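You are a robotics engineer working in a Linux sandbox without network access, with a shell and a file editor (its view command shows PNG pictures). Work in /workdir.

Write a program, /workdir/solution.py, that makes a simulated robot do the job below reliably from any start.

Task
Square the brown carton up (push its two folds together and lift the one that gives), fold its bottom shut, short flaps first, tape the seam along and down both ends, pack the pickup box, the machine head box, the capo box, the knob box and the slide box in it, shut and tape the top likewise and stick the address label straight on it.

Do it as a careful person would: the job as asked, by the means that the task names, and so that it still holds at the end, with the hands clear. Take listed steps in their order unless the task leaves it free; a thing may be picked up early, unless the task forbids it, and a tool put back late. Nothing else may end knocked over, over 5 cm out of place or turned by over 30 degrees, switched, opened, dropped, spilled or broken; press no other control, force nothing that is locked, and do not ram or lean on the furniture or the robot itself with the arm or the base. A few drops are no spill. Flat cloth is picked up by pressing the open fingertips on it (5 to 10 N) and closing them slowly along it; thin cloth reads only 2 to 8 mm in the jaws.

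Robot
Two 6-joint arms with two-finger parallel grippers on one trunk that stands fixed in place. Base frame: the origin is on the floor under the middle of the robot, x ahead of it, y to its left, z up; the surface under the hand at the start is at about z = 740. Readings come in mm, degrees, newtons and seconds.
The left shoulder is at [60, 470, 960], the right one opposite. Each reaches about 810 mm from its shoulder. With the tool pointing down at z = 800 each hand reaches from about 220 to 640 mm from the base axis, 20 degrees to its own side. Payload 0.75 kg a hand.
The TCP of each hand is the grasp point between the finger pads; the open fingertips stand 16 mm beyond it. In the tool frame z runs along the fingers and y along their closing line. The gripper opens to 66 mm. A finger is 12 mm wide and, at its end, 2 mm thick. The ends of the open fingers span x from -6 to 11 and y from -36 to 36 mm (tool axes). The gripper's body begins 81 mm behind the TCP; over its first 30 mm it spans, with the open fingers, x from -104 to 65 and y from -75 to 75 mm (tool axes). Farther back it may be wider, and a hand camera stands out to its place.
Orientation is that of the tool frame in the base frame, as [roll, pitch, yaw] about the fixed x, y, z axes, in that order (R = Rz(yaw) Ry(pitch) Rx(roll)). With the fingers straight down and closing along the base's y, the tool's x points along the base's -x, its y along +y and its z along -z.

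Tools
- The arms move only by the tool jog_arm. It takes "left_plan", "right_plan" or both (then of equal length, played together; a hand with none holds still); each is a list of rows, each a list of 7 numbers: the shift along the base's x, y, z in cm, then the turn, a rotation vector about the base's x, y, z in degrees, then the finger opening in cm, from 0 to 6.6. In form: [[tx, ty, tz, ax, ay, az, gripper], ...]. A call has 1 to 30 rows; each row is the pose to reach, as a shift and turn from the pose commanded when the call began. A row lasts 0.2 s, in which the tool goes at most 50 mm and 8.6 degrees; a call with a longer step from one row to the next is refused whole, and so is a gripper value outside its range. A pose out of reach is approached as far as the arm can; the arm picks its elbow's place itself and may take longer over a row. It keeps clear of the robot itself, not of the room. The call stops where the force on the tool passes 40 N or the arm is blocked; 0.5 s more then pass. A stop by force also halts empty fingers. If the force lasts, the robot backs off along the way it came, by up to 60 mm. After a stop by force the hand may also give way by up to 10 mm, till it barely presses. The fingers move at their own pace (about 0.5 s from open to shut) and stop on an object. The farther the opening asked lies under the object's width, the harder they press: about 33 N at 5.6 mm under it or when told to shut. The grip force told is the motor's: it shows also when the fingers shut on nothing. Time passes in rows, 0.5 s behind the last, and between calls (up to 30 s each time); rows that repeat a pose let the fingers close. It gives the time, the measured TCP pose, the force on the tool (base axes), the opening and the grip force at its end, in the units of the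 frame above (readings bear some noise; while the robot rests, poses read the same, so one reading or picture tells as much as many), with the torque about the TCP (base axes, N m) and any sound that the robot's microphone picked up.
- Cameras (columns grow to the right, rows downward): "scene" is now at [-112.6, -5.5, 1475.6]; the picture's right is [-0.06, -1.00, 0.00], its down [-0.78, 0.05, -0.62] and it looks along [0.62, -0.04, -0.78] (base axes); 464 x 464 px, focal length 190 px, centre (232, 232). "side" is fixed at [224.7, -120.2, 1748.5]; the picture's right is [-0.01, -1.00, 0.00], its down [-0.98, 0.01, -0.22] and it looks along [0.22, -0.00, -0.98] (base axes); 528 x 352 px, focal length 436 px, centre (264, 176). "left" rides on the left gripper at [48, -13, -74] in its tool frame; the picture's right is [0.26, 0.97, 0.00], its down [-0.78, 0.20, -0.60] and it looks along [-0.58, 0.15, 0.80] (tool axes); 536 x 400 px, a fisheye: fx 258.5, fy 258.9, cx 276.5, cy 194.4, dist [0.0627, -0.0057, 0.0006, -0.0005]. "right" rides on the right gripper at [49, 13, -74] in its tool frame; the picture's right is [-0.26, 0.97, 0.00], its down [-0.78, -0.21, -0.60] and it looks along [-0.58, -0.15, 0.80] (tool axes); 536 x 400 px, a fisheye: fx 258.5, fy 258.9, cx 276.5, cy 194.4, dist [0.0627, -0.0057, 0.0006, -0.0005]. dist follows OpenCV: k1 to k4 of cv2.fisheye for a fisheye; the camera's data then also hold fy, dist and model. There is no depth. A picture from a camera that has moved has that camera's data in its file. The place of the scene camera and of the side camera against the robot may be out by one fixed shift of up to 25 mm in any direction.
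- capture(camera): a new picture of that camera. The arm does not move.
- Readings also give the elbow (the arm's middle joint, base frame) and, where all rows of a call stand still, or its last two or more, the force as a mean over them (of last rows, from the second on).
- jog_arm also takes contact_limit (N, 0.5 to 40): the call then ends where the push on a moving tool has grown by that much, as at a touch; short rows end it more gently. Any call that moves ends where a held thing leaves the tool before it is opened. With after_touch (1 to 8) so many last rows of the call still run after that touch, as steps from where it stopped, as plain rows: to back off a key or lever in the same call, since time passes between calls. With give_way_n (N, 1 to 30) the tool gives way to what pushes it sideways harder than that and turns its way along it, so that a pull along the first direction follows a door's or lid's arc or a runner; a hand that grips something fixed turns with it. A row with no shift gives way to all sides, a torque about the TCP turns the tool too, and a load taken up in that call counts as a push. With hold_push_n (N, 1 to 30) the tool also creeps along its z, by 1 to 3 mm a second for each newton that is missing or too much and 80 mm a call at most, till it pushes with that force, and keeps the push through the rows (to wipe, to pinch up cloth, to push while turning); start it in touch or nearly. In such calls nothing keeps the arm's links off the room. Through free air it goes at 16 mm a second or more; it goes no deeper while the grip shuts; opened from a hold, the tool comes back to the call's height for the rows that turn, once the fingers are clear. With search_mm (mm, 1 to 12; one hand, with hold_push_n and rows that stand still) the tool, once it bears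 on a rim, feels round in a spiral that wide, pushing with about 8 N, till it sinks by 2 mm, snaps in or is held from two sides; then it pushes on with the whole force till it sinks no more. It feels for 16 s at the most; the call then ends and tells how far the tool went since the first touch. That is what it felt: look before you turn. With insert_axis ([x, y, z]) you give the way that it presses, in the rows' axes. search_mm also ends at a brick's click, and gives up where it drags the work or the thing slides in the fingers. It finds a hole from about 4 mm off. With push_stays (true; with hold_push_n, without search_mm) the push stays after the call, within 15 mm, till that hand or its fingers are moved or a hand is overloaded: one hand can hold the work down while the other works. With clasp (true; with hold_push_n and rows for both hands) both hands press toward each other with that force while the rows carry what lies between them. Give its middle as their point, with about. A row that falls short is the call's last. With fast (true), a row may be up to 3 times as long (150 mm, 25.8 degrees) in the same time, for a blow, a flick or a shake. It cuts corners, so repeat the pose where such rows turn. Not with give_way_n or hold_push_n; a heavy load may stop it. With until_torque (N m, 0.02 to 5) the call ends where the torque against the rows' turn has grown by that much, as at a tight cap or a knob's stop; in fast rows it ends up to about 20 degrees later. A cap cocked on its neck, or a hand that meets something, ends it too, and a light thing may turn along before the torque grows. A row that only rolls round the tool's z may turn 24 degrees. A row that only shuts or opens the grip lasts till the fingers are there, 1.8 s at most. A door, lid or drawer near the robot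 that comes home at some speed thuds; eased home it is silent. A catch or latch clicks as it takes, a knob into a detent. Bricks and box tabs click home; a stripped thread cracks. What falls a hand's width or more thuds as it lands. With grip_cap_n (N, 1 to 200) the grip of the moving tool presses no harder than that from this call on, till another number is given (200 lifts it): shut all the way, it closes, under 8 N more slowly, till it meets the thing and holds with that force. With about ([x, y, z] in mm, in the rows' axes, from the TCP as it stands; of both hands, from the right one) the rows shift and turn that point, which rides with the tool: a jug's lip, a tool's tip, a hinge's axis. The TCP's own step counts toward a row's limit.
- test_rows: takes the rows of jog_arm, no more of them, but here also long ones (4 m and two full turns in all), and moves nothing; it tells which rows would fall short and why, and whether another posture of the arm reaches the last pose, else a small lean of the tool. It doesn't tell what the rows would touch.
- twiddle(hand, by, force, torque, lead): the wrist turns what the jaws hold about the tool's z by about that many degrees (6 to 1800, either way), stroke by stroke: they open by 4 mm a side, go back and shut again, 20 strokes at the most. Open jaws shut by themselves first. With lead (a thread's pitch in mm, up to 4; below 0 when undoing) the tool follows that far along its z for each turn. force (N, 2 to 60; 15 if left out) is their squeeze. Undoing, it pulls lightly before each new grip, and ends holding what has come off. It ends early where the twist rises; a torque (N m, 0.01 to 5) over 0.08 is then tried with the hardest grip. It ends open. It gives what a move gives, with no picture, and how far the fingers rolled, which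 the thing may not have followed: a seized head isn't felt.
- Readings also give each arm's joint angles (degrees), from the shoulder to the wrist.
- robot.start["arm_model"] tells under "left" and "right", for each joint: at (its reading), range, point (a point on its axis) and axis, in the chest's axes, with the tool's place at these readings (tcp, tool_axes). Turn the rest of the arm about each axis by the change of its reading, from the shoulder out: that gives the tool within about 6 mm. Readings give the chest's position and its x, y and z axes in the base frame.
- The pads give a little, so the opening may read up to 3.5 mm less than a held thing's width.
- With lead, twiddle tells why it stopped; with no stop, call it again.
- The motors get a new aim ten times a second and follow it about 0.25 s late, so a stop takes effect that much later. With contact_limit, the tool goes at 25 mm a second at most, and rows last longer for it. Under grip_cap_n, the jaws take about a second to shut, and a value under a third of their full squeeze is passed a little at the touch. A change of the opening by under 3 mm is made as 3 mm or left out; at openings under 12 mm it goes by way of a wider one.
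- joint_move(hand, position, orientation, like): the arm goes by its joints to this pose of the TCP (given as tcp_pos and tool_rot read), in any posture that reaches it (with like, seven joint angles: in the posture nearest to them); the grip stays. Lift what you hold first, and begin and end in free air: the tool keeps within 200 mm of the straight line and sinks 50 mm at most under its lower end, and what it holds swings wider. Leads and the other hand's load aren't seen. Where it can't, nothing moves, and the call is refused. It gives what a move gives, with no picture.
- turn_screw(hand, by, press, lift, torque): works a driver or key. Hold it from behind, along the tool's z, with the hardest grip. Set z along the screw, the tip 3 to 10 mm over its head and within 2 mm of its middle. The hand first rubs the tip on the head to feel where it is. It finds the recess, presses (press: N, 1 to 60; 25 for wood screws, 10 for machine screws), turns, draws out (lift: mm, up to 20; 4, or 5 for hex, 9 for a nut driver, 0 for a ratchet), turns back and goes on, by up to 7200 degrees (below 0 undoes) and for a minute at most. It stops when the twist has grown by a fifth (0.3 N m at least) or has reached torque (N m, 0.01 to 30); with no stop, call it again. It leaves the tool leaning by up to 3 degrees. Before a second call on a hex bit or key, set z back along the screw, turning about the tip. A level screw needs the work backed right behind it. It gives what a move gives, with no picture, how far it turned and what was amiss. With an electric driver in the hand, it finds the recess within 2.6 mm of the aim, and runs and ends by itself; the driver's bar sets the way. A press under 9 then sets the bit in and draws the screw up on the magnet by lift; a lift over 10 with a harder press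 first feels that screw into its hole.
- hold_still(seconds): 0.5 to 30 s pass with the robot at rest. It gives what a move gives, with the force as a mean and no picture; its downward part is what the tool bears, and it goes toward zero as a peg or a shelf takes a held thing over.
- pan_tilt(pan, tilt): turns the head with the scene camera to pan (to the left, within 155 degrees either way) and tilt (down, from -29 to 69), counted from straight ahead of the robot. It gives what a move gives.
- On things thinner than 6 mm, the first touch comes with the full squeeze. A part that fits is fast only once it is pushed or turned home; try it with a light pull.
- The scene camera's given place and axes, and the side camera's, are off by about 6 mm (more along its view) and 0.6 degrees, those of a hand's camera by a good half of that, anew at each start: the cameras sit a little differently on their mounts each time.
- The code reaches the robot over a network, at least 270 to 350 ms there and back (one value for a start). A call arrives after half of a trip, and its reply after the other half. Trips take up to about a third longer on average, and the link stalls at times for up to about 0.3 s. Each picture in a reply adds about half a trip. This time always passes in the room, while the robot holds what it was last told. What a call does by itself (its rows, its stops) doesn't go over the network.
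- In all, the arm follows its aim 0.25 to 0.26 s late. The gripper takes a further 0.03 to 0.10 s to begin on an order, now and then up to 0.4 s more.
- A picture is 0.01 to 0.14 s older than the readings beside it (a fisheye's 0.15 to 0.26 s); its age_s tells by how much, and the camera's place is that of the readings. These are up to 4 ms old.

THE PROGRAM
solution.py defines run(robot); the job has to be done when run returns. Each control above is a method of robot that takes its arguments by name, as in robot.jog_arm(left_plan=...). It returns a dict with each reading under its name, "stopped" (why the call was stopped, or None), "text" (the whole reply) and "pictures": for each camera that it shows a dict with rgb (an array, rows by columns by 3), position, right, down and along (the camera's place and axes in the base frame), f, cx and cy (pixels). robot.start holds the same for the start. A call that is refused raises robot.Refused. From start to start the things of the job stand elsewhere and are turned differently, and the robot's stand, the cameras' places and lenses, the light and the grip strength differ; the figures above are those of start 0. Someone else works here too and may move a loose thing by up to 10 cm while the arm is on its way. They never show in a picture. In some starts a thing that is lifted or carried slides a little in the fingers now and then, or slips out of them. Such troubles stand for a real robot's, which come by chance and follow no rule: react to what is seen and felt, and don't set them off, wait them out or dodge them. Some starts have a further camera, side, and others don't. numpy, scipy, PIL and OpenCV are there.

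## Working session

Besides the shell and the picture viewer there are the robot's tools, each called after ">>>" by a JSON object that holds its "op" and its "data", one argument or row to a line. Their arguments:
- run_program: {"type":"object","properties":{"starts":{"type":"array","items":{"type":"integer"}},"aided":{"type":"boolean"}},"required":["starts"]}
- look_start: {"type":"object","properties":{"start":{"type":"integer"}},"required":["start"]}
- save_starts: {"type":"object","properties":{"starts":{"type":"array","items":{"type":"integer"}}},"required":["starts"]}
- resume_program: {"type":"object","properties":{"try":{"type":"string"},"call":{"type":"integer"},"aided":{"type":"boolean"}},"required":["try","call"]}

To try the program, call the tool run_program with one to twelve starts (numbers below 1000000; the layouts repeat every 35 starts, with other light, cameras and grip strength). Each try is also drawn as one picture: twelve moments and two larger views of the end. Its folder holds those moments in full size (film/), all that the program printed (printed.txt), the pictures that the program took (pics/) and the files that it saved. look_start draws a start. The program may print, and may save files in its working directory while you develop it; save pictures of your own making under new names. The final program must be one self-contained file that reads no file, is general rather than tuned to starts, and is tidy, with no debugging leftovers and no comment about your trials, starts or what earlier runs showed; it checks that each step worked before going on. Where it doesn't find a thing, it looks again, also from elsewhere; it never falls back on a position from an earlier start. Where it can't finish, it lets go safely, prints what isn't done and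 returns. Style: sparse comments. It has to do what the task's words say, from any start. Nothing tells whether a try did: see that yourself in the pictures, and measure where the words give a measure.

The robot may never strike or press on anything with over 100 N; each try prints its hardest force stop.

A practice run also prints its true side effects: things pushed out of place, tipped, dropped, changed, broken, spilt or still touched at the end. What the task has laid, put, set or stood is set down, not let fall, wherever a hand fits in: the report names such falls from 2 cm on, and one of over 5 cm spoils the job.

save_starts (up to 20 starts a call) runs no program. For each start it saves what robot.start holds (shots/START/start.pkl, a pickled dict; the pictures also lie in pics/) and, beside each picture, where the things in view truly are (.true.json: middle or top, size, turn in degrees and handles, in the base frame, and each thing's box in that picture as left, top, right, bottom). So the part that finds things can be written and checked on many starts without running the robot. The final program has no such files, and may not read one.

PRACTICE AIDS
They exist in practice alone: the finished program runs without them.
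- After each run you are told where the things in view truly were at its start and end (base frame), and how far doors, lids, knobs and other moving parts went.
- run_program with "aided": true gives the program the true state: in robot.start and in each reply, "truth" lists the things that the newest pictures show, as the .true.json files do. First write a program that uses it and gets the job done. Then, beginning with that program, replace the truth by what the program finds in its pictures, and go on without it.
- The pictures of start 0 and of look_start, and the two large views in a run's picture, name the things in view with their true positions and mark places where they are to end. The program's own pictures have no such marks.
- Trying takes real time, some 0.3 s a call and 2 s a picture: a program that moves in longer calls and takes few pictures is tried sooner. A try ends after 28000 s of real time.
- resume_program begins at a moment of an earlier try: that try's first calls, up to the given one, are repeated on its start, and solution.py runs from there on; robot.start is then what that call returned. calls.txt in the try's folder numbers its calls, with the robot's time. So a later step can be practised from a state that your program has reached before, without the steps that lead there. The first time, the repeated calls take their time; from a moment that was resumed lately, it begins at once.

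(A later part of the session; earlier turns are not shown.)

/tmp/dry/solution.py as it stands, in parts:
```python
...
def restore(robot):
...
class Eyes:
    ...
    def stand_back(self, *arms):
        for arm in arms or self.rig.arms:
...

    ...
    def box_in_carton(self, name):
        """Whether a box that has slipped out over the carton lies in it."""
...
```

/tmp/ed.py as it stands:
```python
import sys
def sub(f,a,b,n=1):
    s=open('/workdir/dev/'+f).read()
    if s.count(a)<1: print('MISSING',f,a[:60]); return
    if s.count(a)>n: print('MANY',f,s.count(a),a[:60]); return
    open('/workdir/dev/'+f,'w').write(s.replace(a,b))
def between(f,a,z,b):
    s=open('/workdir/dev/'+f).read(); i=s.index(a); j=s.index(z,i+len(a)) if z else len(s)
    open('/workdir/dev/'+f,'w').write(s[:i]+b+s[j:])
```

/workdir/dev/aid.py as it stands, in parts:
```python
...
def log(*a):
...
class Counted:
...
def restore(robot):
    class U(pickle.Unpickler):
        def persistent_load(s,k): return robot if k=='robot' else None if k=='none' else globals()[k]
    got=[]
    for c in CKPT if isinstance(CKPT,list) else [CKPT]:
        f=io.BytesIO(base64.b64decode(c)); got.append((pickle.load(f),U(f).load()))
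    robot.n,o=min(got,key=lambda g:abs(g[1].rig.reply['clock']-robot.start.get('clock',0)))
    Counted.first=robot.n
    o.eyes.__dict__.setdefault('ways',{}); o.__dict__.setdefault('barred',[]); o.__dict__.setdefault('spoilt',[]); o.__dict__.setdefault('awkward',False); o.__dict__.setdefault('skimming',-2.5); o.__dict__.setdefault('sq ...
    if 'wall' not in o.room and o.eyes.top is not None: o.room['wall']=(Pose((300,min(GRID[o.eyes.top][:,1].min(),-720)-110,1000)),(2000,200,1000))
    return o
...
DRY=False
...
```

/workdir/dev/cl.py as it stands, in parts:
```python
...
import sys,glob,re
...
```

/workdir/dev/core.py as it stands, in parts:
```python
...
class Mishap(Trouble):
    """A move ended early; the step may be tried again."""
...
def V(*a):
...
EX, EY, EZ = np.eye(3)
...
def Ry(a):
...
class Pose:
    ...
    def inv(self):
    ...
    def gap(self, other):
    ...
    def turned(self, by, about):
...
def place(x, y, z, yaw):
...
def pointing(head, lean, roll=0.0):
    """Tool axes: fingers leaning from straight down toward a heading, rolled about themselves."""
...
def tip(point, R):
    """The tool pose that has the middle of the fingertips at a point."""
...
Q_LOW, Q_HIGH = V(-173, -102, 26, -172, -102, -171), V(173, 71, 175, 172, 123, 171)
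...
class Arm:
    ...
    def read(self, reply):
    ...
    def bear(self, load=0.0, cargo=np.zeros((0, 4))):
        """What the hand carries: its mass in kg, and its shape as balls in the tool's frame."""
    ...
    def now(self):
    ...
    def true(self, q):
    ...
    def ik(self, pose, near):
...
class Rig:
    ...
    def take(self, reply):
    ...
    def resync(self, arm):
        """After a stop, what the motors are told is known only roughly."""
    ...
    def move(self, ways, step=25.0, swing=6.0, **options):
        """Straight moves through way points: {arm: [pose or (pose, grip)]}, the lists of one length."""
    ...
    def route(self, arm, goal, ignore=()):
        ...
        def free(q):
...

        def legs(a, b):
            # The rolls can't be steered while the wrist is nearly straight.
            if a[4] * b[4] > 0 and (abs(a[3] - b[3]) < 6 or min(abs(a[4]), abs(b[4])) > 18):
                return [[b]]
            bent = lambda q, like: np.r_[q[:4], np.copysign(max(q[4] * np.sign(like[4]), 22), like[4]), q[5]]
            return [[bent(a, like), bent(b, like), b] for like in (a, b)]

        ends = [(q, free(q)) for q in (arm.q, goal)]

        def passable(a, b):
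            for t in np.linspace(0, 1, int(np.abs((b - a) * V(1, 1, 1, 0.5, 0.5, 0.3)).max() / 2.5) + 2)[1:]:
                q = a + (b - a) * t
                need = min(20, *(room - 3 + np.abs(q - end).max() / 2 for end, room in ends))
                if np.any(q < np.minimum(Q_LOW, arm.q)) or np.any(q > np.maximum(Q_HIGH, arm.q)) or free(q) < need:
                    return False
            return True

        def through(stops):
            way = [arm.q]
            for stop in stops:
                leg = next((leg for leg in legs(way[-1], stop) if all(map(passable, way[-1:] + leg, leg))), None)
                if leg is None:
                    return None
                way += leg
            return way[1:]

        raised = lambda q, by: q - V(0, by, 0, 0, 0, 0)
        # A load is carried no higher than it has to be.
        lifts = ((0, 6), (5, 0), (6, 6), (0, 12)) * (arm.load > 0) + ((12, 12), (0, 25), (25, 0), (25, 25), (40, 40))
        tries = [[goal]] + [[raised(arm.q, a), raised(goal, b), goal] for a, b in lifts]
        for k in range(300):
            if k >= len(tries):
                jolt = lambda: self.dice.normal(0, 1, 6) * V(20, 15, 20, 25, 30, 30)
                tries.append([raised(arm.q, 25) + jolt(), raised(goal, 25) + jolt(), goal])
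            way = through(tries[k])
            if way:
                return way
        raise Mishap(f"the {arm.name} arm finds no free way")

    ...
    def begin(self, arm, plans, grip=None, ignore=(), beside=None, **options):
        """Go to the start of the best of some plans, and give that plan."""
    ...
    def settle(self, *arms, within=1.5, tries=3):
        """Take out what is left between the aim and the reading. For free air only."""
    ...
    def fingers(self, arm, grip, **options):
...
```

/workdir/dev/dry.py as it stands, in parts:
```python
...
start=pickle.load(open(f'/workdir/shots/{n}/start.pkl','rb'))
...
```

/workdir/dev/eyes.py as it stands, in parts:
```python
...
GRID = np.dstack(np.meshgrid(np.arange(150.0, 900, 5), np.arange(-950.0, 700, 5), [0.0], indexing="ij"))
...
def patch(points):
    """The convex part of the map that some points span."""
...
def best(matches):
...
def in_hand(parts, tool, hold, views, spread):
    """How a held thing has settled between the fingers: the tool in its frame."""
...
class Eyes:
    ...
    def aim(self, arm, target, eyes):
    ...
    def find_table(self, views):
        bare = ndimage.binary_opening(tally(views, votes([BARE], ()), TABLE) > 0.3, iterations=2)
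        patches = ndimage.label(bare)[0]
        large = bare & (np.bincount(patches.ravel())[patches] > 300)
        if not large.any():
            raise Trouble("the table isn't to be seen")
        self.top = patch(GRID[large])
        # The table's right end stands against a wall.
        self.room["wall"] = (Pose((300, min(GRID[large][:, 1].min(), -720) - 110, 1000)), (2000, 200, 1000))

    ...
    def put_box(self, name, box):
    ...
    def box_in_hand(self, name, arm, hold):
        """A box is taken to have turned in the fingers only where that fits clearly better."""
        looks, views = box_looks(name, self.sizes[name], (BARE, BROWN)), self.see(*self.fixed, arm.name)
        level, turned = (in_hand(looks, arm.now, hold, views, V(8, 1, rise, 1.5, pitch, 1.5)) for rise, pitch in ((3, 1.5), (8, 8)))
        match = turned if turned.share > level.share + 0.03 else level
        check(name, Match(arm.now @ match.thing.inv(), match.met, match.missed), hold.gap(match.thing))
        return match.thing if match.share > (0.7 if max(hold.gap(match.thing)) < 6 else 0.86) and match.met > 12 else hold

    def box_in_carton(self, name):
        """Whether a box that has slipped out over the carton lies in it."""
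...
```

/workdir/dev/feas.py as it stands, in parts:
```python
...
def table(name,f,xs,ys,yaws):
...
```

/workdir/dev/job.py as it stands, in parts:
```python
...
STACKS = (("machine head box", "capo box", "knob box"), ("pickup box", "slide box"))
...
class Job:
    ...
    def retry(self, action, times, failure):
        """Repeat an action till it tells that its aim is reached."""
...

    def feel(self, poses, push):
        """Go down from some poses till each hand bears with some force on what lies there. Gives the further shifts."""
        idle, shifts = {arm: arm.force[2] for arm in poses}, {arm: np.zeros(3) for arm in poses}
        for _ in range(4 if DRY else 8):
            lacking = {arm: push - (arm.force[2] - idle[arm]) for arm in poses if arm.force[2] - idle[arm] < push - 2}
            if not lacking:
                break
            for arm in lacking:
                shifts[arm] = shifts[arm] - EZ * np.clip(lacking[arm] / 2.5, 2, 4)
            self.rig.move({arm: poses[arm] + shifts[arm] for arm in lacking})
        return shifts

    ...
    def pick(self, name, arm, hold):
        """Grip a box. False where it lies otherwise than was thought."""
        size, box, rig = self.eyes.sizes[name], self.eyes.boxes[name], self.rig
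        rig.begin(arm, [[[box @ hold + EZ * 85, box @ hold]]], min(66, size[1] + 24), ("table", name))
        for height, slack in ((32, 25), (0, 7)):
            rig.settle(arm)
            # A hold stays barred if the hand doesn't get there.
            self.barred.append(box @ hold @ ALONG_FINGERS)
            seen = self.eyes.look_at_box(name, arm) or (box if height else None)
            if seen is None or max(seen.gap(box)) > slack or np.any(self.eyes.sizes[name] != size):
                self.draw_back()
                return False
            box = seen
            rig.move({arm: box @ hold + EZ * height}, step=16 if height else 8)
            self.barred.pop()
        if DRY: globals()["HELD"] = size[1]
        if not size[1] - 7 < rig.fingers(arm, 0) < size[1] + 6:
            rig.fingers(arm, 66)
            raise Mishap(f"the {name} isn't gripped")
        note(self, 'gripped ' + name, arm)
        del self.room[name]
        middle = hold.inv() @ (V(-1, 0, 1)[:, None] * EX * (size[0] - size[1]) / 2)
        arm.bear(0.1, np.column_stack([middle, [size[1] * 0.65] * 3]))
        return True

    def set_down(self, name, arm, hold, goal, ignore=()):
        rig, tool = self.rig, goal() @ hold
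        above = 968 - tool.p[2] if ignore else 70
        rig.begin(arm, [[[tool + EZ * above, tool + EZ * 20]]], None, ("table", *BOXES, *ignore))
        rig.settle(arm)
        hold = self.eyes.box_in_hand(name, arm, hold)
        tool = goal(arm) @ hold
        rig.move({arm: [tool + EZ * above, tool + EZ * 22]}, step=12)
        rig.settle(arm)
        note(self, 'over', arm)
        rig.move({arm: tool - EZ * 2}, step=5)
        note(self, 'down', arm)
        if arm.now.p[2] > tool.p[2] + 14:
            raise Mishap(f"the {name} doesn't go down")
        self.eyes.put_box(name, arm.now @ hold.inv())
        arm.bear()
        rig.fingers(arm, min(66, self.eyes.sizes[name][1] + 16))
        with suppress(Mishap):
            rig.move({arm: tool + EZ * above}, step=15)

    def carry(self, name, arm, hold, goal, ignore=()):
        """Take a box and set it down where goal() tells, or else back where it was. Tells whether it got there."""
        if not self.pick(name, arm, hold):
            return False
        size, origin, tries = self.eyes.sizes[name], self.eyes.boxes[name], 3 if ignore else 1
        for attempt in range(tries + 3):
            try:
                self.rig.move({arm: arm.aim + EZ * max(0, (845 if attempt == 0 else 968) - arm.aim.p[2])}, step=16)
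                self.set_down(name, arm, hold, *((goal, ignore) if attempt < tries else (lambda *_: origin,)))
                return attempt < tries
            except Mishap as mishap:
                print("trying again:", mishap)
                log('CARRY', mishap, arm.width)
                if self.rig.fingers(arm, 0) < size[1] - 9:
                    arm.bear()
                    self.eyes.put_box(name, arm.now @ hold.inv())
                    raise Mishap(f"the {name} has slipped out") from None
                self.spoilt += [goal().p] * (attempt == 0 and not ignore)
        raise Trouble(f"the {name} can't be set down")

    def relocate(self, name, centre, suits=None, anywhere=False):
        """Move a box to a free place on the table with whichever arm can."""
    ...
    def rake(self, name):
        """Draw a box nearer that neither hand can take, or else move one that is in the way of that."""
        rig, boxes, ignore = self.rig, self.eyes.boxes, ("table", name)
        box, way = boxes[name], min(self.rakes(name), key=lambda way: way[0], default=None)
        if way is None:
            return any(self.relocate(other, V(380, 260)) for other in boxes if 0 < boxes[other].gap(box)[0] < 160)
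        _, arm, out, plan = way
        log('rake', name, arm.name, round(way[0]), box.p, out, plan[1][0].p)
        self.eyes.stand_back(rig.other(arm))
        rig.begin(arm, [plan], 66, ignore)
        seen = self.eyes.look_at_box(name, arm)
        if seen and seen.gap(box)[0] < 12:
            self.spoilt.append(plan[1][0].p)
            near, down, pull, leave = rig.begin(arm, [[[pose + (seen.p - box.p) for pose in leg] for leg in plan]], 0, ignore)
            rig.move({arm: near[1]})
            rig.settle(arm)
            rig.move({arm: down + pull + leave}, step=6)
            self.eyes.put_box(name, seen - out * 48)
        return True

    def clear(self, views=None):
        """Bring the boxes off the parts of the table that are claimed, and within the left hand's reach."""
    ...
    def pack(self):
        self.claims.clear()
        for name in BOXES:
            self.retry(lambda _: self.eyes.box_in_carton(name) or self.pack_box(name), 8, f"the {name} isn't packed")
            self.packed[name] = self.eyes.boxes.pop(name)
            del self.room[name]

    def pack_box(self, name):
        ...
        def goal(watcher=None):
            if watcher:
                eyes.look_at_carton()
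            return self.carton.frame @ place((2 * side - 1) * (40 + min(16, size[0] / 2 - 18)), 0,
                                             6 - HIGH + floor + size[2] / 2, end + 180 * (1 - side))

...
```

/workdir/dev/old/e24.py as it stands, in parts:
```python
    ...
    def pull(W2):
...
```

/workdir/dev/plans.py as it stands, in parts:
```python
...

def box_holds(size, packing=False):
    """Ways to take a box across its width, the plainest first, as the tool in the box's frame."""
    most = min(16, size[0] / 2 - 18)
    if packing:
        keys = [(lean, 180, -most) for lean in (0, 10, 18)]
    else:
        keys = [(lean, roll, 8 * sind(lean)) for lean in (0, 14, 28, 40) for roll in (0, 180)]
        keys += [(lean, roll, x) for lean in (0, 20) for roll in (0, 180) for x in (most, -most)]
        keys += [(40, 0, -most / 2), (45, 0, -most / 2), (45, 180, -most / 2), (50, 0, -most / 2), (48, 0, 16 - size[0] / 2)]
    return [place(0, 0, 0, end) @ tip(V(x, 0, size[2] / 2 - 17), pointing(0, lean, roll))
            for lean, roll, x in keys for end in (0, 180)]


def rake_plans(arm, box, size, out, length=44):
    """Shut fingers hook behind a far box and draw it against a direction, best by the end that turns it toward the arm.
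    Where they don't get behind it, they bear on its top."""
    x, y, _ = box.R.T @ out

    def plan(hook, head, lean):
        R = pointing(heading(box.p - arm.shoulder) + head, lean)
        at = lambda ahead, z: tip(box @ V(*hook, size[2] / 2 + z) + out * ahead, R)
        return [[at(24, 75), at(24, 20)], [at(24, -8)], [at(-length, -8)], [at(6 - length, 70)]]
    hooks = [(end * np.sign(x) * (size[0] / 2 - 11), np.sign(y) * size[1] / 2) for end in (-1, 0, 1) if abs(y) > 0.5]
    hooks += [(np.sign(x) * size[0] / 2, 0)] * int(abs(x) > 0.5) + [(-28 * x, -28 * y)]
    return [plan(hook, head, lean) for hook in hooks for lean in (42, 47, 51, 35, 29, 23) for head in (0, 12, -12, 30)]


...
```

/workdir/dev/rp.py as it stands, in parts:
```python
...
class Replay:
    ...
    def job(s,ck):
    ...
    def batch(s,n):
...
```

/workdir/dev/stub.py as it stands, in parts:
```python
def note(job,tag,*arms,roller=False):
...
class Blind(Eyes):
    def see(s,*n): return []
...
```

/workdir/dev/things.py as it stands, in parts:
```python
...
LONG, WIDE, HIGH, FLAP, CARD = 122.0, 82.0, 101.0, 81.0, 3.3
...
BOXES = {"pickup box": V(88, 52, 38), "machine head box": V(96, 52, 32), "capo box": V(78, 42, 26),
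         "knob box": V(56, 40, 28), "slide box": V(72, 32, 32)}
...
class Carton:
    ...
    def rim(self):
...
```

View /workdir/v/a.png

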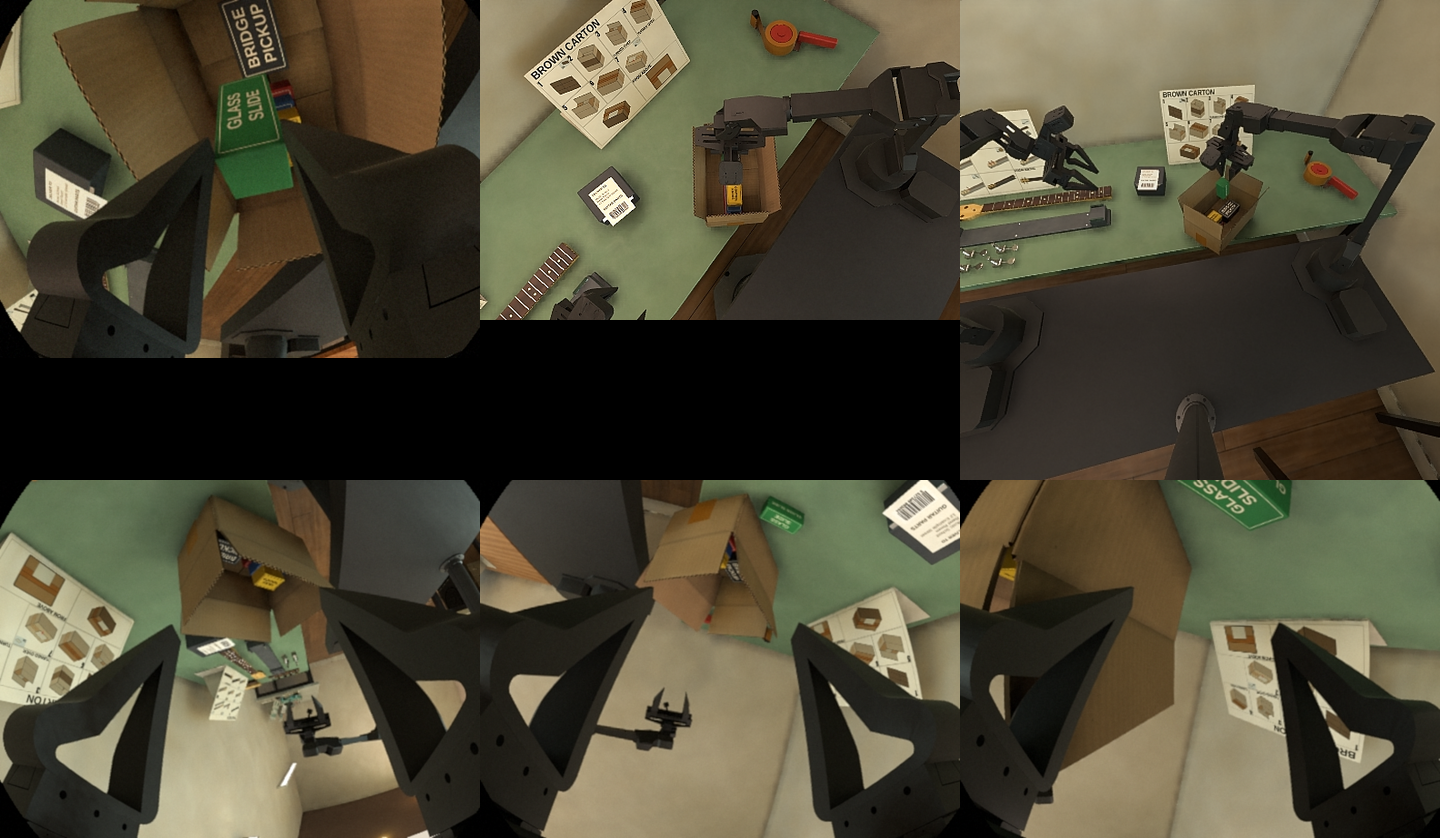

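```bash
cd /workdir && python3 dev/cl.py 120_start179 962 970 | cut -c1-220; cat dev/stub.py | head -70; cat dev/x1.py | head -30; cat dev/mk.sh; sed -n 186,198p dev/core.py
```

```text
390 390 1.8 1.6 1.2 1.0 1.1 6.9 1.1 
[969 1740s pic 995]
def note(job,tag,*arms,roller=False):
    rig=job.rig; F=job.carton.frame; x=''
    if roller: x=f"roller{F.inv()@(job.right.now@job.hold.inv()@ROLLER)} {job.heard().count('rip')}rip {'snap'*job.heard().count('snap')}"
    log(f"{tag} #{rig.robot.n}",*[f"{a.name[0]} e{F.R.T@(a.now.p-a.aim.p)} F{F.R.T@a.force} w{a.width:.0f}" for a in arms],x,'|',re.sub(r' (bw|rw)=[-0-9.]*','',cstate(rig.reply)))
def check(name,m,*more):
    T=Counted.T; s=f"  see {name} #{Counted.last} {m.met:.0f}/{m.missed:.0f}"; p=m.thing
    if name=='carton':
        g=lambda n: T.get('brown carton '+n,{}).get('now'); fl=('left','right','back','front') if p.floored and p.standing else ('left','right','front','back'); t=T.get('brown carton inside')
        s+=f" {p.frame.p} {p.frame.yaw:.0f} {'S' if p.standing else 'L'} skew {p.skew:.0f}({g('left wall')}) flaps {np.round(p.flaps)}({[g(n+(' top flap' if p.floored else ' bottom flap')) for n in fl]})"
        if t:
            G=place(*t['top'][:2],TABLE,t['yaw']); fr=G@Pose((82*cosd(p.skew),0,0)) if p.standing else G@Pose((0,-44 if p.floored else 44,0))
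            s+=f" err{(p.frame.p-fr.p)[:2]} {wrap(p.frame.yaw-fr.yaw):.1f}"
    elif p is not None:
        k,o,per={'gun':('red tape gun',0,360),'label':('address label',90,360)}.get(name,(name,0,180)); t=T.get(k)
        s+=f" {p.p} {p.yaw:.0f}"+(f" err{p.p-t['centre']} {wrap(p.yaw-t['yaw']-o,per):.1f}" if t else '')+' '+' '.join(str(np.round(a,1)) for a in more)
    log(s)
class Blind(Eyes):
    def see(s,*n): return []
    def survey(s):
        T=truth(s.rig.robot.start); s.top=GRID[...,0]>245; s.free=(GRID[...,0]>262)&(GRID[...,0]<680)&(GRID[...,1]<560); pts=[]
        for n,t in T.items():
            if n in BOXES: s.put_box(n,place(*t['centre'],t['yaw']))
        t=T['address label']; s.put_label(place(*t['centre'],t['yaw']+90)); t=T.get('red tape gun',dict(centre=(540,-560,769),yaw=5)); s.put_gun(place(*t['centre'],t['yaw']))
        s.room['wall']=(Pose((300,min(t['centre'][1]-245,-760)-110,1000)),(2000,200,1000))
        t=T['brown carton inside']; s.carton=Carton(place(*t['top'][:2],TABLE,t['yaw'])@Pose((0,44,0)),skew=2); s.expect()
        P=s.rig.robot.start.get('clutter')
        if P is not None: s.room.clutter=cKDTree(P[0]); s.free=P[1]
    def look_at_gun(s): return s.gun
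    def find_gun(s): return s.gun
    def look_at_label(s): return s.label
    def label_on_feeder(s): return False
    def label_on_carton(s,p): return True
    def seam_taped(s): return True,True
    def gun_in_hand(s,arm,hold,v=None): return hold
    def look_at_boxes(s,v=None): pass
    def look_at_box(s,n,arm): return s.boxes[n]
    def box_in_hand(s,n,arm,hold): return hold
    def look_at_carton(s,v=None): s.expect(); return s.carton
FIRST=0
def run(robot):
    global Eyes
    if DRY: Eyes=Blind
    robot=Counted(robot)
    job=restore(robot) if CKPT else Job(robot)
    if DRY: job.eyes.__class__=Blind
    steps=job.steps()
    first=FIRST if FIRST else getattr(job,'next',0)
    for k in range(first,min(len(steps),int(LAST)+(first if LAST[0]=='+' else 1))):
        log('=====',k,steps[k][0],'t',job.rig.reply['clock'],'call',robot.n); 
        try: job.do(steps[k][1])
        except Trouble as e:
            if DRY: raise
            print('TROUBLE',k,e); return
        job.next=k+1; checkpoint(str(k+1),job,robot)
_crease_plans = crease_plans
def crease_plans(tube):
    return [[near, fold[:3] + [fold[2].toward(fold[3], 0.9)], back[1:]] for near, fold, back in _crease_plans(tube)]
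#!/bin/bash
# mk.sh [-c ckpt.pkl,ckpt.pkl] [-l last | -l +count] files...
cd /workdir/dev; CK=None; LAST=99
if [ "$1" = "-c" ]; then CK="["; for f in ${2//,/ }; do CK="$CK'$(base64 -w0 /workdir/$f)',"; python3 -c "import pickle;print('$f: resume at call',pickle.load(open('/workdir/$f','rb')))"; done; CK="$CK]"; shift; shift; fi
if [ "$1" = "-l" ]; then LAST=$2; shift; shift; fi
(cat core.py aid.py; echo "CKPT=$CK; LAST='$LAST'"; cat things.py sight.py eyes.py plans.py job.py "$@") > ../solution.py; python3 -m py_compile ../solution.py; cp ../solution.py /tmp/dry/
class Room(dict):
    """What the arms must keep off: named blocks, and points that fill all else that stands on the table."""

    def __init__(self):
        super().__init__(table=(Pose((500, 0, TABLE - 100)), (1400, 3000, 200)),
                         stand=(Pose((-130, 0, 730)), (600, 1400, 200)), mast=(Pose((-130, 0, 1200)), (120, 120, 800)))
        self.clutter = cKDTree(np.zeros((1, 3)))

    def gauge(self, ignore=()):
        gaps = gauge([block for name, block in self.items() if not name.startswith(ignore)])
        return lambda balls: np.minimum(gaps(balls), self.clutter.query(balls[:, :3], distance_upper_bound=100)[0] - balls[:, 3])
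```

```bash
cd /workdir && head -12 dev/cl.py; tail -14 runs/120_start179/calls.txt | cut -c1-260; sed -n 250,258p dev/core.py; sed -n 152,162p dev/core.py; sed -n 384,405p dev/core.py
```

```text
# cl.py run from to : compact calls, with picture numbers
import sys,glob,re
run=sorted(glob.glob('/workdir/runs/'+sys.argv[1]+'*'))[0]
C=[l.split() for l in open(run+'/calls.txt') if l[0].isdigit()]
P=sorted((p.split('/')[-1][:-4] for p in glob.glob(run+'/pics/*.png') if '/000_' not in p),key=lambda p:(int(p.split('_')[0]),p))
cap=[c[0] for c in C if c[3]=='capture']; M=dict(zip(cap[::-1],P[::-1])); out=[]; t0=0
for c in C:
    t=float(c[1])
    if int(sys.argv[2])<=int(c[0])<=int(sys.argv[3]):
        if c[3]=='capture':
            if M[c[0]].endswith('scene'): out.append(f'\n[{c[0]} {t:.0f}s pic {M[c[0]].split("_")[0]}]')
        else: out.append(f"{'J' if c[3]=='joint_move' else 'H' if c[3]=='pan_tilt' else ''}{t-t0:.1f}")
959 1723.7 s capture
960 1724.3 s capture
961 1724.9 s capture
962 1726.7 s jog_arm
963 1728.3 s jog_arm
964 1729.5 s jog_arm
965 1730.5 s jog_arm
966 1731.6 s jog_arm
967 1738.5 s jog_arm
968 1739.6 s jog_arm
969 1740.0 s capture
970 1740.6 s capture
971 1741.2 s capture
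972 1741.8 s capture
    def balls(self, q):
        """The arm as balls: rows of x, y, z, radius."""
        tool, elbow, wrist, _ = self.chain(q + self.offset)
        t, hand = np.arange(1, 7)[:, None] / 6, np.vstack([HAND_BALLS, self.cargo])
        points = np.vstack([self.shoulder + (elbow - self.shoulder) * t, elbow + (wrist - elbow) * t,
                            tool @ hand[:, :3]])
        return np.column_stack([points + self.shift, np.r_[[48] * 6, [40] * 6, hand[:, 3]]])

    def elbow_room(self, balls):


def clearance(a, b):
    return (np.linalg.norm(a[:, None, :3] - b[None, :, :3], axis=2) - a[:, None, 3] - b[None, :, 3]).min()


def finger_balls(tool, opening):
    points = [(0, side * (opening / 2 + out), z) for side in (1, -1) for out, z in ((2, 10), (7, -8), (10, -28), (15, -52))]
    return np.column_stack([tool @ np.array(points), [5, 9, 13, 17] * 2])


    def move(self, ways, step=25.0, swing=6.0, **options):
        """Straight moves through way points: {arm: [pose or (pose, grip)]}, the lists of one length."""
        ways = {arm: way if isinstance(way, list) else [way] for arm, way in ways.items()}
        at = {arm: (arm.aim, arm.grip) for arm in ways}
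        poses, grips = {arm: [] for arm in ways}, {arm: [] for arm in ways}
        for k in range(len(next(iter(ways.values())))):
            goal = {arm: way[k] if isinstance(way[k], tuple) else (way[k], at[arm][1]) for arm, way in ways.items()}
            count = max(1, *(int(np.ceil(max(np.divide(at[arm][0].gap(goal[arm][0]), (step, swing))) - 1e-6))
                             for arm in ways))
            for arm in ways:
                poses[arm] += [at[arm][0].toward(goal[arm][0], (i + 1) / count) for i in range(count)]
                grips[arm] += [goal[arm][1]] * count
            at = goal
        tracks = {}
        for arm in ways:
            path = arm.follow(poses[arm])
            if path is None:
                raise Mishap(f"the {arm.name} arm can't reach {np.round(poses[arm][-1].p)}")
            tracks[arm] = list(zip(path, grips[arm]))
        stop = self.play(tracks, **options)
        if stop:
            raise (Awkward if stop == "out of reach" else Mishap)(stop)
```

```bash
cd /workdir && grep -n "^GRID" dev/*.py | head -2; grep -n "self.packed\|STACKS" dev/job.py dev/eyes.py dev/stub.py; sed -n 113,117p dev/core.py; cat runs/11[1589]_*/log.txt runs/120_*/log.txt | awk '/===== 9/{p=1} /===== 10/{p=0} /===== 0/{p=0} p' | grep "^over.* r e" | sed 's/.*F\[//; s/\].*//' | awk '{print $3}' | sort -n | awk '{a[NR]=$1} END{print NR, a[1], a[int(NR/2)], a[NR-8],a[NR-7],a[NR-6],a[NR-5],a[NR-4],a[NR-3],a[NR-2],a[NR-1],a[NR]}'; grep -n "\.bear(" dev/job.py
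```

```text
dev/eyes.py:15:GRID = np.dstack(np.meshgrid(np.arange(150.0, 900, 5), np.arange(-950.0, 700, 5), [0.0], indexing="ij"))
dev/job.py:10:STACKS = (("machine head box", "capo box", "knob box"), ("pickup box", "slide box"))
dev/job.py:23:        self.packed, self.claims, self.barred, self.spoilt = {}, {}, [], []
dev/job.py:858:            self.packed[name] = self.eyes.boxes.pop(name)
dev/job.py:864:        size, side = eyes.sizes[name], int(name in STACKS[1])
dev/job.py:865:        floor = sum(eyes.sizes[other][2] for other in STACKS[side] if other in self.packed)
    def turned(self, by, about):
        R = turn(by)
        return Pose(about + R @ (self.p - about), R @ self.R)


280 -5.2 -0.8 1.9 2. 2. 2. 2.3 2.3 2.3 2.6 25.6
53:            arm.bear()
170:        arm.bear(0.1, np.column_stack([middle, [size[1] * 0.65] * 3]))
188:        arm.bear()
207:                    arm.bear()
484:        arm.bear(0.1)
490:            arm.bear()
712:        self.right.bear(0.5, np.column_stack([hold.inv() @ GUN_BALLS[:, :3], GUN_BALLS[:, 3]]))
718:            self.right.bear()
745:        arm.bear()
```

```bash
cd /workdir && python3 - <<'EOF'
exec(open('/tmp/ed.py').read())
# routes over the table
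sub('core.py','''        self.clutter = cKDTree(np.zeros((1, 3)))

''','''        self.clutter, self.brink = cKDTree(np.zeros((1, 3))), cKDTree(np.zeros((1, 2)))

''')
sub('core.py','''    """What the arms must keep off: named blocks, and points that fill all else that stands on the table."""''',
 '''    """What the arms must keep off: named blocks, points that fill all else on the table, and points beyond its edge."""''')
sub('core.py','''        ends = [(q, free(q)) for q in (arm.q, goal)]

        def passable(a, b):
''','''        ends = [(q, free(q)) for q in (arm.q, goal)]
        inland = lambda q: self.room.brink.query(arm.true(q).p[:2])[0]

        def passable(a, b):
''')
sub('core.py','''                if np.any(q < np.minimum(Q_LOW, arm.q)) or np.any(q > np.maximum(Q_HIGH, arm.q)) or free(q) < need:
                    return False
''','''                if (np.any(q < np.minimum(Q_LOW, arm.q)) or np.any(q > np.maximum(Q_HIGH, arm.q))
                        or margin > 0 and inland(q) < margin or free(q) < need):
                    return False
''')
sub('core.py','''        # A load is carried no higher than it has to be.
        lifts = ((0, 6), (5, 0), (6, 6), (0, 12)) * (arm.load > 0) + ((12, 12), (0, 25), (25, 0), (25, 25), (40, 40))
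        tries = [[goal]] + [[raised(arm.q, a), raised(goal, b), goal] for a, b in lifts]
        for k in range(300):
            if k >= len(tries):
''','''        lifted = lambda lifts: [[raised(arm.q, a), raised(goal, b), goal] for a, b in lifts]
        tries, margin = [[goal]], 0
        if arm.load:
            # A load is carried over the table, and no higher than it has to be.
            margin, rise = min(70, inland(arm.q), inland(goal)) - 12, max(0, arm.true(goal).p[2] - arm.aim.p[2])
            above = (arm.ik(arm.aim + EZ * (rise + more), arm.q) for more in (-20, 10))
            tries += lifted([(0, 6), (5, 0), (6, 6), (0, 12)]) + [[q, goal] for q in above if q is not None]
        tries += lifted([(12, 12), (0, 25), (25, 0), (25, 25), (40, 40)])
        for k in range(400):
            margin *= k < 200
            if k >= len(tries):
''')
sub('core.py','''            way = through(tries[k])
            if way:
''','''            way = through(tries[k])
            if way:
                if arm.load: log('ROUTE', arm.name, k, round(margin), round(min(map(inland, way))))
''')
sub('eyes.py','''        self.top = patch(GRID[large])
''','''        self.top = patch(GRID[large])
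        self.room.brink = cKDTree(GRID[~self.top][:, :2])
''')
sub('stub.py',"s.top=GRID[...,0]>245;","s.top=GRID[...,0]>245; s.room.brink=cKDTree(GRID[~s.top][:,:2]);")
sub('aid.py',"    if 'wall' not in o.room","    o.room.brink=cKDTree(GRID[~o.eyes.top][:,:2]); o.__dict__.setdefault('stacks',[0,0])\n    if 'wall' not in o.room")
# hanging boxes
sub('eyes.py','''        match = turned if turned.share > level.share + 0.03 else level
''','''        match = turned if turned.share > level.share + 0.03 else level
        if match.share < 0.8:
            swung = (hold @ Pose(R=Ry(pitch)) for pitch in (-80, -55, -30, 30, 55, 80))
            match = best([match, *(in_hand(looks, arm.now, guess, views, V(10, 1, 10, 1.5, 15, 1.5)) for guess in swung)])
''')
sub('plans.py','''    most = min(16, size[0] / 2 - 18)
    if packing:
        keys = [(lean, 180, -most) for lean in (0, 10, 18)]
''','''    most = min(16, size[0] / 2 - 18)
    if packing:
        keys = [(lean, 180, -overhang(size)) for lean in (0, 10, 18)]
''')
sub('plans.py','''def box_holds(size, packing=False):''','''def overhang(size):
    """How far off its middle a box is held to be packed, since the hand has no room at the carton's ends."""
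    return np.clip(size[0] / 2 - 32, 1, 16)


def box_holds(size, packing=False):''')
sub('plans.py','''def rake_plans(arm, box, size, out, length=44):''','''def laying_way(spot, size, hold, level):
    """A box that hangs from the fingers is stood on its lower edge, and laid down about that edge."""
    swung = level.R @ hold.R.T
    pitch = np.degrees(np.arctan2(swung[0, 2], swung[2, 2]))
    edge = spot @ (V(np.sign(pitch), 0, -1) * size / 2)
    return [Pose(spot.turned(spot.R[:, 1] * angle, edge) @ hold.p, spot.R @ level.R) for angle in np.linspace(pitch, 0, 7)]


def rake_plans(arm, box, size, out, length=44):''')
sub('job.py','''        del self.room[name]
        middle = hold.inv() @ (V(-1, 0, 1)[:, None] * EX * (size[0] - size[1]) / 2)
        arm.bear(0.1, np.column_stack([middle, [size[1] * 0.65] * 3]))
        return True
''','''        del self.room[name]
        self.bear_box(size, arm, hold)
        return True

    def bear_box(self, size, arm, hold):
        middle = hold.inv() @ (V(-1, 0, 1)[:, None] * EX * (size[0] - size[1]) / 2)
        arm.bear(0.1, np.column_stack([middle, [size[1] * 0.65] * 3]))
''')
between('job.py','''    def set_down(self, name, arm, hold, goal, ignore=()):''','''    def carry(self, name''','''    def set_down(self, name, arm, meant, goal, ignore=()):
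        rig, size, tool = self.rig, self.eyes.sizes[name], goal() @ meant
        above = 968 - tool.p[2] if ignore else 70
        rig.begin(arm, [[[tool + EZ * above, tool + EZ * 20]]], None, ("table", *BOXES, *ignore))
        rig.settle(arm)
        hold = self.eyes.box_in_hand(name, arm, meant)
        self.bear_box(size, arm, hold)
        hangs = hold.gap(meant)[1] > 25
        if hangs and ignore:
            raise Mishap(f"the {name} has swung round in the fingers")
        way = laying_way(goal(), size, hold, meant) if hangs else [goal(arm) @ hold]
        rig.move({arm: [way[0] + EZ * above, way[0] + EZ * 22]}, step=12)
        rig.settle(arm)
        note(self, 'over', arm)
        if ignore and arm.force[2] > 14:
            raise Mishap(f"the {name} meets something")
        rig.move({arm: [pose - EZ * 2 for pose in way]}, step=5)
        note(self, 'down', arm)
        if arm.now.p[2] > way[-1].p[2] + 14:
            raise Mishap(f"the {name} doesn't go down")
        self.eyes.put_box(name, arm.now @ Pose(hold.p, (meant if hangs else hold).R).inv())
        arm.bear()
        rig.fingers(arm, min(66, size[1] + 16))
        with suppress(Mishap):
            rig.move({arm: way[-1] + EZ * above}, step=15)

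''')
# raking
sub('job.py','''        if way is None:
            return any(self.relocate(other, V(380, 260)) for other in boxes if 0 < boxes[other].gap(box)[0] < 160)
''','''        if way is None:
            tried, self.spoilt = self.spoilt, []
            return any(self.relocate(other, V(380, 260)) for other in boxes if 0 < boxes[other].gap(box)[0] < 160) or bool(tried)
''')
sub('job.py','''            rig.move({arm: down + pull + leave}, step=6)
''','''            deeper = self.feel({arm: down[0] + EZ * 4}, 12, 4)[arm] + EZ * 4
            note(self, 'raking', arm)
            rig.move({arm: [pull[0] + deeper, *leave]}, step=6)
''')
sub('job.py','''    def feel(self, poses, push):''','''    def feel(self, poses, push, steps=8):''')
sub('job.py','''        for _ in range(4 if DRY else 8):
            lacking''','''        for _ in range(4 if DRY else steps):
            lacking''')
# stacks
sub('job.py',"self.packed, self.claims, self.barred, self.spoilt = {}, {}, [], []","self.stacks, self.claims, self.barred, self.spoilt = [0, 0], {}, [], []")
sub('job.py','''STACKS = (("machine head box", "capo box", "knob box"), ("pickup box", "slide box"))''','''RIGHT_STACK = ("pickup box", "slide box")''')
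sub('job.py',''', 8, f"the {name} isn't packed")
            self.packed[name] = self.eyes.boxes.pop(name)
            del self.room[name]
''',''', 12, f"the {name} isn't packed")
            self.stacks[self.stack_for(name)] += self.eyes.sizes[name][2]
            del self.eyes.boxes[name], self.room[name]

    def stack_for(self, name):
        """At which end of the carton a box goes: the usual one, unless boxes on their sides would stand over the rim."""
        waiting = list(self.eyes.boxes)
        heights, ends = V(*(self.eyes.sizes[box][2] for box in waiting)), np.array(list(product((0, 1), repeat=len(waiting))))
        tops = np.maximum(self.stacks[0] + (1 - ends) @ heights, self.stacks[1] + ends @ heights)
        unusual = (ends != [box in RIGHT_STACK for box in waiting]).mean(1)
        return ends[(np.maximum(tops, 87) + unusual).argmin(), waiting.index(name)]
''')
sub('job.py','''        size, side = eyes.sizes[name], int(name in STACKS[1])
        floor = sum(eyes.sizes[other][2] for other in STACKS[side] if other in self.packed)
''','''        size, side = eyes.sizes[name], self.stack_for(name)
''')
sub('job.py','''place((2 * side - 1) * (40 + min(16, size[0] / 2 - 18)), 0,
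                                             6 - HIGH + floor + size[2] / 2, end''','''place((2 * side - 1) * (40 + overhang(size)), 0,
                                             6 - HIGH + self.stacks[side] + size[2] / 2, end''')
EOF
sed -n 76,88p dev/core.py; sed -n 283,286p dev/core.py; bash dev/mk.sh stub.py; cat > /tmp/e2.py <<'EOF'
exec(open('/workdir/dev/rp.py').read())
import time
R=Replay('120_start185'); J=R.job(9); E=J.eyes; arm=J.right
name='slide box'; size=BOXES[name]
views=R.batch(946); E.see=lambda *a: views
Counted.T=R.T
for end in (0,180):
  meant=place(0,0,0,end)@tip(V(-16,0,size[2]/2-17),pointing(0,0,180))
  t=time.time(); hold=E.box_in_hand(name,arm,meant); print(time.time()-t, hold.p, meant.p, hold.gap(meant), (arm.now@hold.inv()).p, R.T[name]['centre'],R.T[name].get('tilt'), (arm.now@hold.inv()).R[:,0])
  spot=place(300,20,756,0)
  for p in laying_way(spot,size,hold,meant): print(p.p, p.gap(spot@meant), (p@hold.inv()).R[:,0])
print(open('/tmp/dry/log.txt').read()[-300:])
EOF
python3 /tmp/e2.py
```

```text
    return Rotation.from_matrix(R).as_rotvec(degrees=True)


def axes(z, x=None, y=None):
    z = unit(z)
    x = unit(np.cross(y, z)) if x is None else unit(x - z * np.dot(x, z))
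    return np.stack([x, np.cross(z, x), z], 1)


class Pose:
    def __init__(self, p=(0, 0, 0), R=np.eye(3)):
        self.p, self.R = np.array(p, float), np.array(R, float)

    def ik(self, pose, near):
        return min(self.postures(pose), key=lambda q: np.abs(q - near).max(), default=None)

    def lead(self, q, way):
0.11953425407409668 [-49.2   0.5  16.4] [-16.   0.  15.] (np.float64(33.27635854587922), np.float64(79.98183730432163)) [ 389.8 -213.2  916.6] [393.0, -212.0, 917.0] 78 [ 0.1 -0.1 -1. ]
[353.1  20.5 829.6] (np.float64(90.55470063321046), np.float64(0.0)) [ 0.2  0.  -1. ]
[331.9  20.5 831.1] (np.float64(76.87874879436578), np.float64(0.0)) [ 0.2  0.  -1. ]
[311.   20.5 827.7] (np.float64(62.82984770386713), np.float64(0.0)) [ 0.2  0.  -1. ]
[291.5  20.5 819.6] (np.float64(49.169625899608675), np.float64(0.0)) [ 0.2  0.  -1. ]
[274.3  20.5 807.2] (np.float64(37.456156254944766), np.float64(0.0)) [ 0.2  0.  -1. ]
[260.5  20.5 791.2] (np.float64(30.954753893426254), np.float64(0.0)) [ 0.2  0.  -1. ]
[250.8  20.5 772.4] (np.float64(33.27635854587922), np.float64(0.0)) [ 0.2  0.  -1. ]
0.11392927169799805 [49.3 -0.6 17. ] [16. -0. 15.] (np.float64(33.37853868290609), np.float64(79.58567147898778)) [ 389.7 -213.1  916.3] [393.0, -212.0, 917.0] 78 [-0.1  0.1  1. ]
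[247.   19.4 829.9] (np.float64(90.69209530181493), np.float64(0.0)) [0.2 0.  1. ]
[268.1  19.4 831.4] (np.float64(77.07497004642093), np.float64(0.0)) [0.2 0.  1. ]
[288.9  19.4 828. ] (np.float64(63.094714611476185), np.float64(0.0)) [0.2 0.  1. ]
[308.5  19.4 819.9] (np.float64(49.50537790407123), np.float64(0.0)) [0.2 0.  1. ]
[325.6  19.4 807.6] (np.float64(37.837909782842786), np.float64(0.0)) [0.2 0.  1. ]
[339.5  19.4 791.7] (np.float64(31.27440311796273), np.float64(0.0)) [0.2 0.  1. ]
[349.3  19.4 773. ] (np.float64(33.378538682906125), np.float64(0.0)) [0.2 0.  1. ]
79 0.79
  see carton #0 117/31 [ 382.3 -184.7  922. ] -52 S skew 84(None) flaps [46.  0. -1. 36.]([None, None, None, None])
  see slide box #0 46/0 [ 389.8 -213.2  916.6] -52 err[-3.2 -1.2 -0.4] -2.3 [33.3 80. ]
  see slide box #0 47/0 [ 389.7 -213.1  916.3] 128 err[-3.3 -1.1 -0.7] -1.8 [33.4 79.6]
```

```bash
cd /workdir && python3 - <<'EOF'
exec(open('/tmp/ed.py').read())
sub('plans.py','''    return [Pose(spot.turned(spot.R[:, 1] * angle, edge) @ hold.p, spot.R @ level.R) for angle in np.linspace(pitch, 0, 7)]
''','''    return [tip(spot.turned(spot.R[:, 1] * angle, edge) @ hold @ (EZ * 16), spot.R @ level.R) for angle in np.linspace(pitch, 0, 7)]
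''')
sub('job.py','''arm.now @ Pose(hold.p, (meant if hangs else hold).R).inv())''','''goal() if hangs else arm.now @ hold.inv())''')
EOF
sed -n 127,131p dev/core.py; sed -n 320,331p dev/core.py
cat > dev/x1.py <<'EOF'
def run(robot):
    robot=Counted(robot); job=restore(robot); rig,eyes=job.rig,job.eyes
    name='slide box'; hanging=robot.start['right_gripper_width']<40
    robot.n=946 if hanging else 972
    rig.take(robot.start)
    for arm in rig.arms: rig.resync(arm); arm.grip=0 if arm.width<40 else 66
    for other in BOXES:
        if other!=name: del eyes.boxes[other], job.room[other]
    job.stacks=[86,38]; job.claims.clear()
    eyes.put_box(name, place(303.4,23,756,1) if hanging else place(431,-42,756,-5))
    if hanging:
        def once(cls,attr,f):
            old=getattr(cls,attr)
            def g(*a,**k):
                setattr(cls,attr,old); return f(*a,**k)
            setattr(cls,attr,g)
        once(Eyes,'look_at_boxes',lambda *a:None)
        def pick(s,name,arm,hold):
            del s.room[name]; s.bear_box(s.eyes.sizes[name],arm,hold); return True
        once(Job,'pick',pick)
    try: job.retry(lambda _: eyes.box_in_carton(name) or job.pack_box(name), 12, 'not packed')
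    except Trouble as e: print('TROUBLE',e)
    eyes.stand_back(); eyes.see()
EOF
bash dev/mk.sh stub.py; cp /tmp/dry/solution.py /tmp/plain.py; bash dev/mk.sh -c runs/120_start185/ck_9.pkl stub.py x1.py; cp /tmp/plain.py /tmp/dry/solution.py; sed -n '944,948p' runs/120_start185/calls.txt; (nohup bash dev/da.sh 9 10 4 0 5 14 24 26 28 31 33 34 > /tmp/da.out 2>&1 &)
```

```text
def tip(point, R):
    """The tool pose that has the middle of the fingertips at a point."""
    return Pose(point - R[:, 2] * 16, R)


    def take(self, reply):
        self.reply = reply
        self.sounds += [line for line in reply["text"].split("\n") if "heard" in line]
        for arm in self.arms:
            arm.read(reply)
        return reply

    def resync(self, arm):
        """After a stop, what the motors are told is known only roughly."""
        arm.q, arm.astray = arm.q_now, True
        arm.sent = arm.fk(arm.q + arm.lead(arm.q, arm.way))

runs/120_start185/ck_9.pkl: resume at call 595
944 1699.2 s capture
945 1699.8 s capture
946 1700.3 s capture
947 1701.0 s capture
948 1701.5 s capture
```

>>> {"op": "resume_program", "data": {
  "try": "120_start185",
  "call": 946,
  "aided": true
}}

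```text
start 185: the program ran to its end; ended at 1775 s after 64 calls; force stops 0; side effects: none; picture: runs/121_start185/film.png
truly, at the start (base frame, mm): brown carton middle [444.0, -293.0, 742.0], turned -87.0 degrees; pickup box middle [386.0, 151.0, 759.0], turned 47.0 degrees; brown carton inside top [400.0, -295.0, 823.0], turned -87.0 degrees; machine head box middle [495.0, 45.0, 756.0], turned -107.0 degrees; capo box middle [331.0, 5.0, 753.0], turned 132.0 degrees; knob box middle [433.0, -111.0, 754.0], turned 15.0 degrees; slide box middle [642.0, -175.0, 756.0], turned 131.0 degrees; address label middle [597.0, 43.0, 815.0], turned -101.0 degrees; brown carton back wall middle [453.0, -453.0, 751.0], turned to 178.0 degrees (shut 90.0, open 0.0); brown carton back bottom flap middle [362.0, -458.0, 751.0], turned to 0.0 degrees (shut 90.0, open 0.0); brown carton front bottom flap middle [353.0, -298.0, 742.0], turned to 0.0 degrees (shut 90.0, open 0.0); brown carton left wall middle [442.0, -253.0, 748.0], turned to 2.0 degrees (shut 90.0, open 0.0); brown carton left bottom flap middle [355.0, -258.0, 748.0], turned to 0.0 degrees (shut 90.0, open 0.0); brown carton back top flap middle [545.0, -447.0, 751.0], turned to 0.0 degrees (shut 90.0, open 0.0); brown carton front top flap middle [536.0, -288.0, 742.0], turned to 0.0 degrees (shut 90.0, open 0.0); brown carton left top flap middle [529.0, -248.0, 748.0], turned to 0.0 degrees (shut 90.0, open 0.0)
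truly, at the end (base frame, mm): brown carton middle [430.0, -159.0, 792.0], turned -51.0 degrees; pickup box middle [406.0, -256.0, 766.0], turned -51.0 degrees; brown carton inside top [367.0, -210.0, 748.0], turned -51.0 degrees; machine head box middle [336.0, -167.0, 763.0], turned 129.0 degrees; capo box middle [336.0, -168.0, 792.0], turned 129.0 degrees; knob box middle [338.0, -171.0, 819.0], turned 129.0 degrees; slide box middle [400.0, -247.0, 801.0], turned -51.0 degrees; address label middle [597.0, 43.0, 815.0], turned -101.0 degrees; brown carton right top flap middle [447.0, -307.0, 880.0], turned to -0.0 degrees (shut 90.0, open 0.0); brown carton back top flap middle [300.0, -275.0, 882.0], turned to -16.0 degrees (shut 90.0, open 0.0); brown carton left top flap middle [292.0, -119.0, 880.0], turned to 0.5 degrees (shut 90.0, open 0.0); brown carton right wall middle [447.0, -307.0, 792.0], turned to 87.6 degrees (shut 90.0, open 0.0); brown carton front top flap middle [439.0, -151.0, 882.0], turned to -16.4 degrees (shut 90.0, open 0.0); brown carton back wall middle [308.0, -267.0, 792.0], turned to 92.4 degrees (shut 90.0, open 0.0); brown carton left wall middle [292.0, -119.0, 792.0], turned to 87.6 degrees (shut 90.0, open 0.0); brown carton right bottom flap middle [420.0, -277.0, 745.0], turned to 89.7 degrees (shut 90.0, open 0.0)
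truly, parts that move: brown carton back wall turns from 90 (shut) to 0 (open) degrees: 178 at the start, 87.5 to 178 on the way, 92.4 at the end; brown carton back bottom flap turns from 90 (shut) to 0 (open) degrees: 0 at the start, -2 to 90.3 on the way, 90 at the end; brown carton front bottom flap turns from 90 (shut) to 0 (open) degrees: 0 at the start, -2.8 to 90.4 on the way, 90 at the end; brown carton left wall turns from 90 (shut) to 0 (open) degrees: 2 at the start, 2 to 92.5 on the way, 87.6 at the end; brown carton left bottom flap turns from 90 (shut) to 0 (open) degrees: 0 at the start, 0 to 92.6 on the way, 89.7 at the end; brown carton back top flap turns from 90 (shut) to 0 (open) degrees: 0 at the start, -37.2 to 3.7 on the way, -16 at the end; brown carton front top flap turns from 90 (shut) to 0 (open) degrees: 0 at the start, -38.1 to 5.1 on the way, -16.4 at the end; brown carton left top flap turns from 90 (shut) to 0 (open) degrees: 0 at the start, 0 to 0.5 on the way, 0.5 at the end
trying again: the slide box has swung round in the fingers
trying again: the slide box has swung round in the fingers
trying again: the slide box has swung round in the fingers
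```

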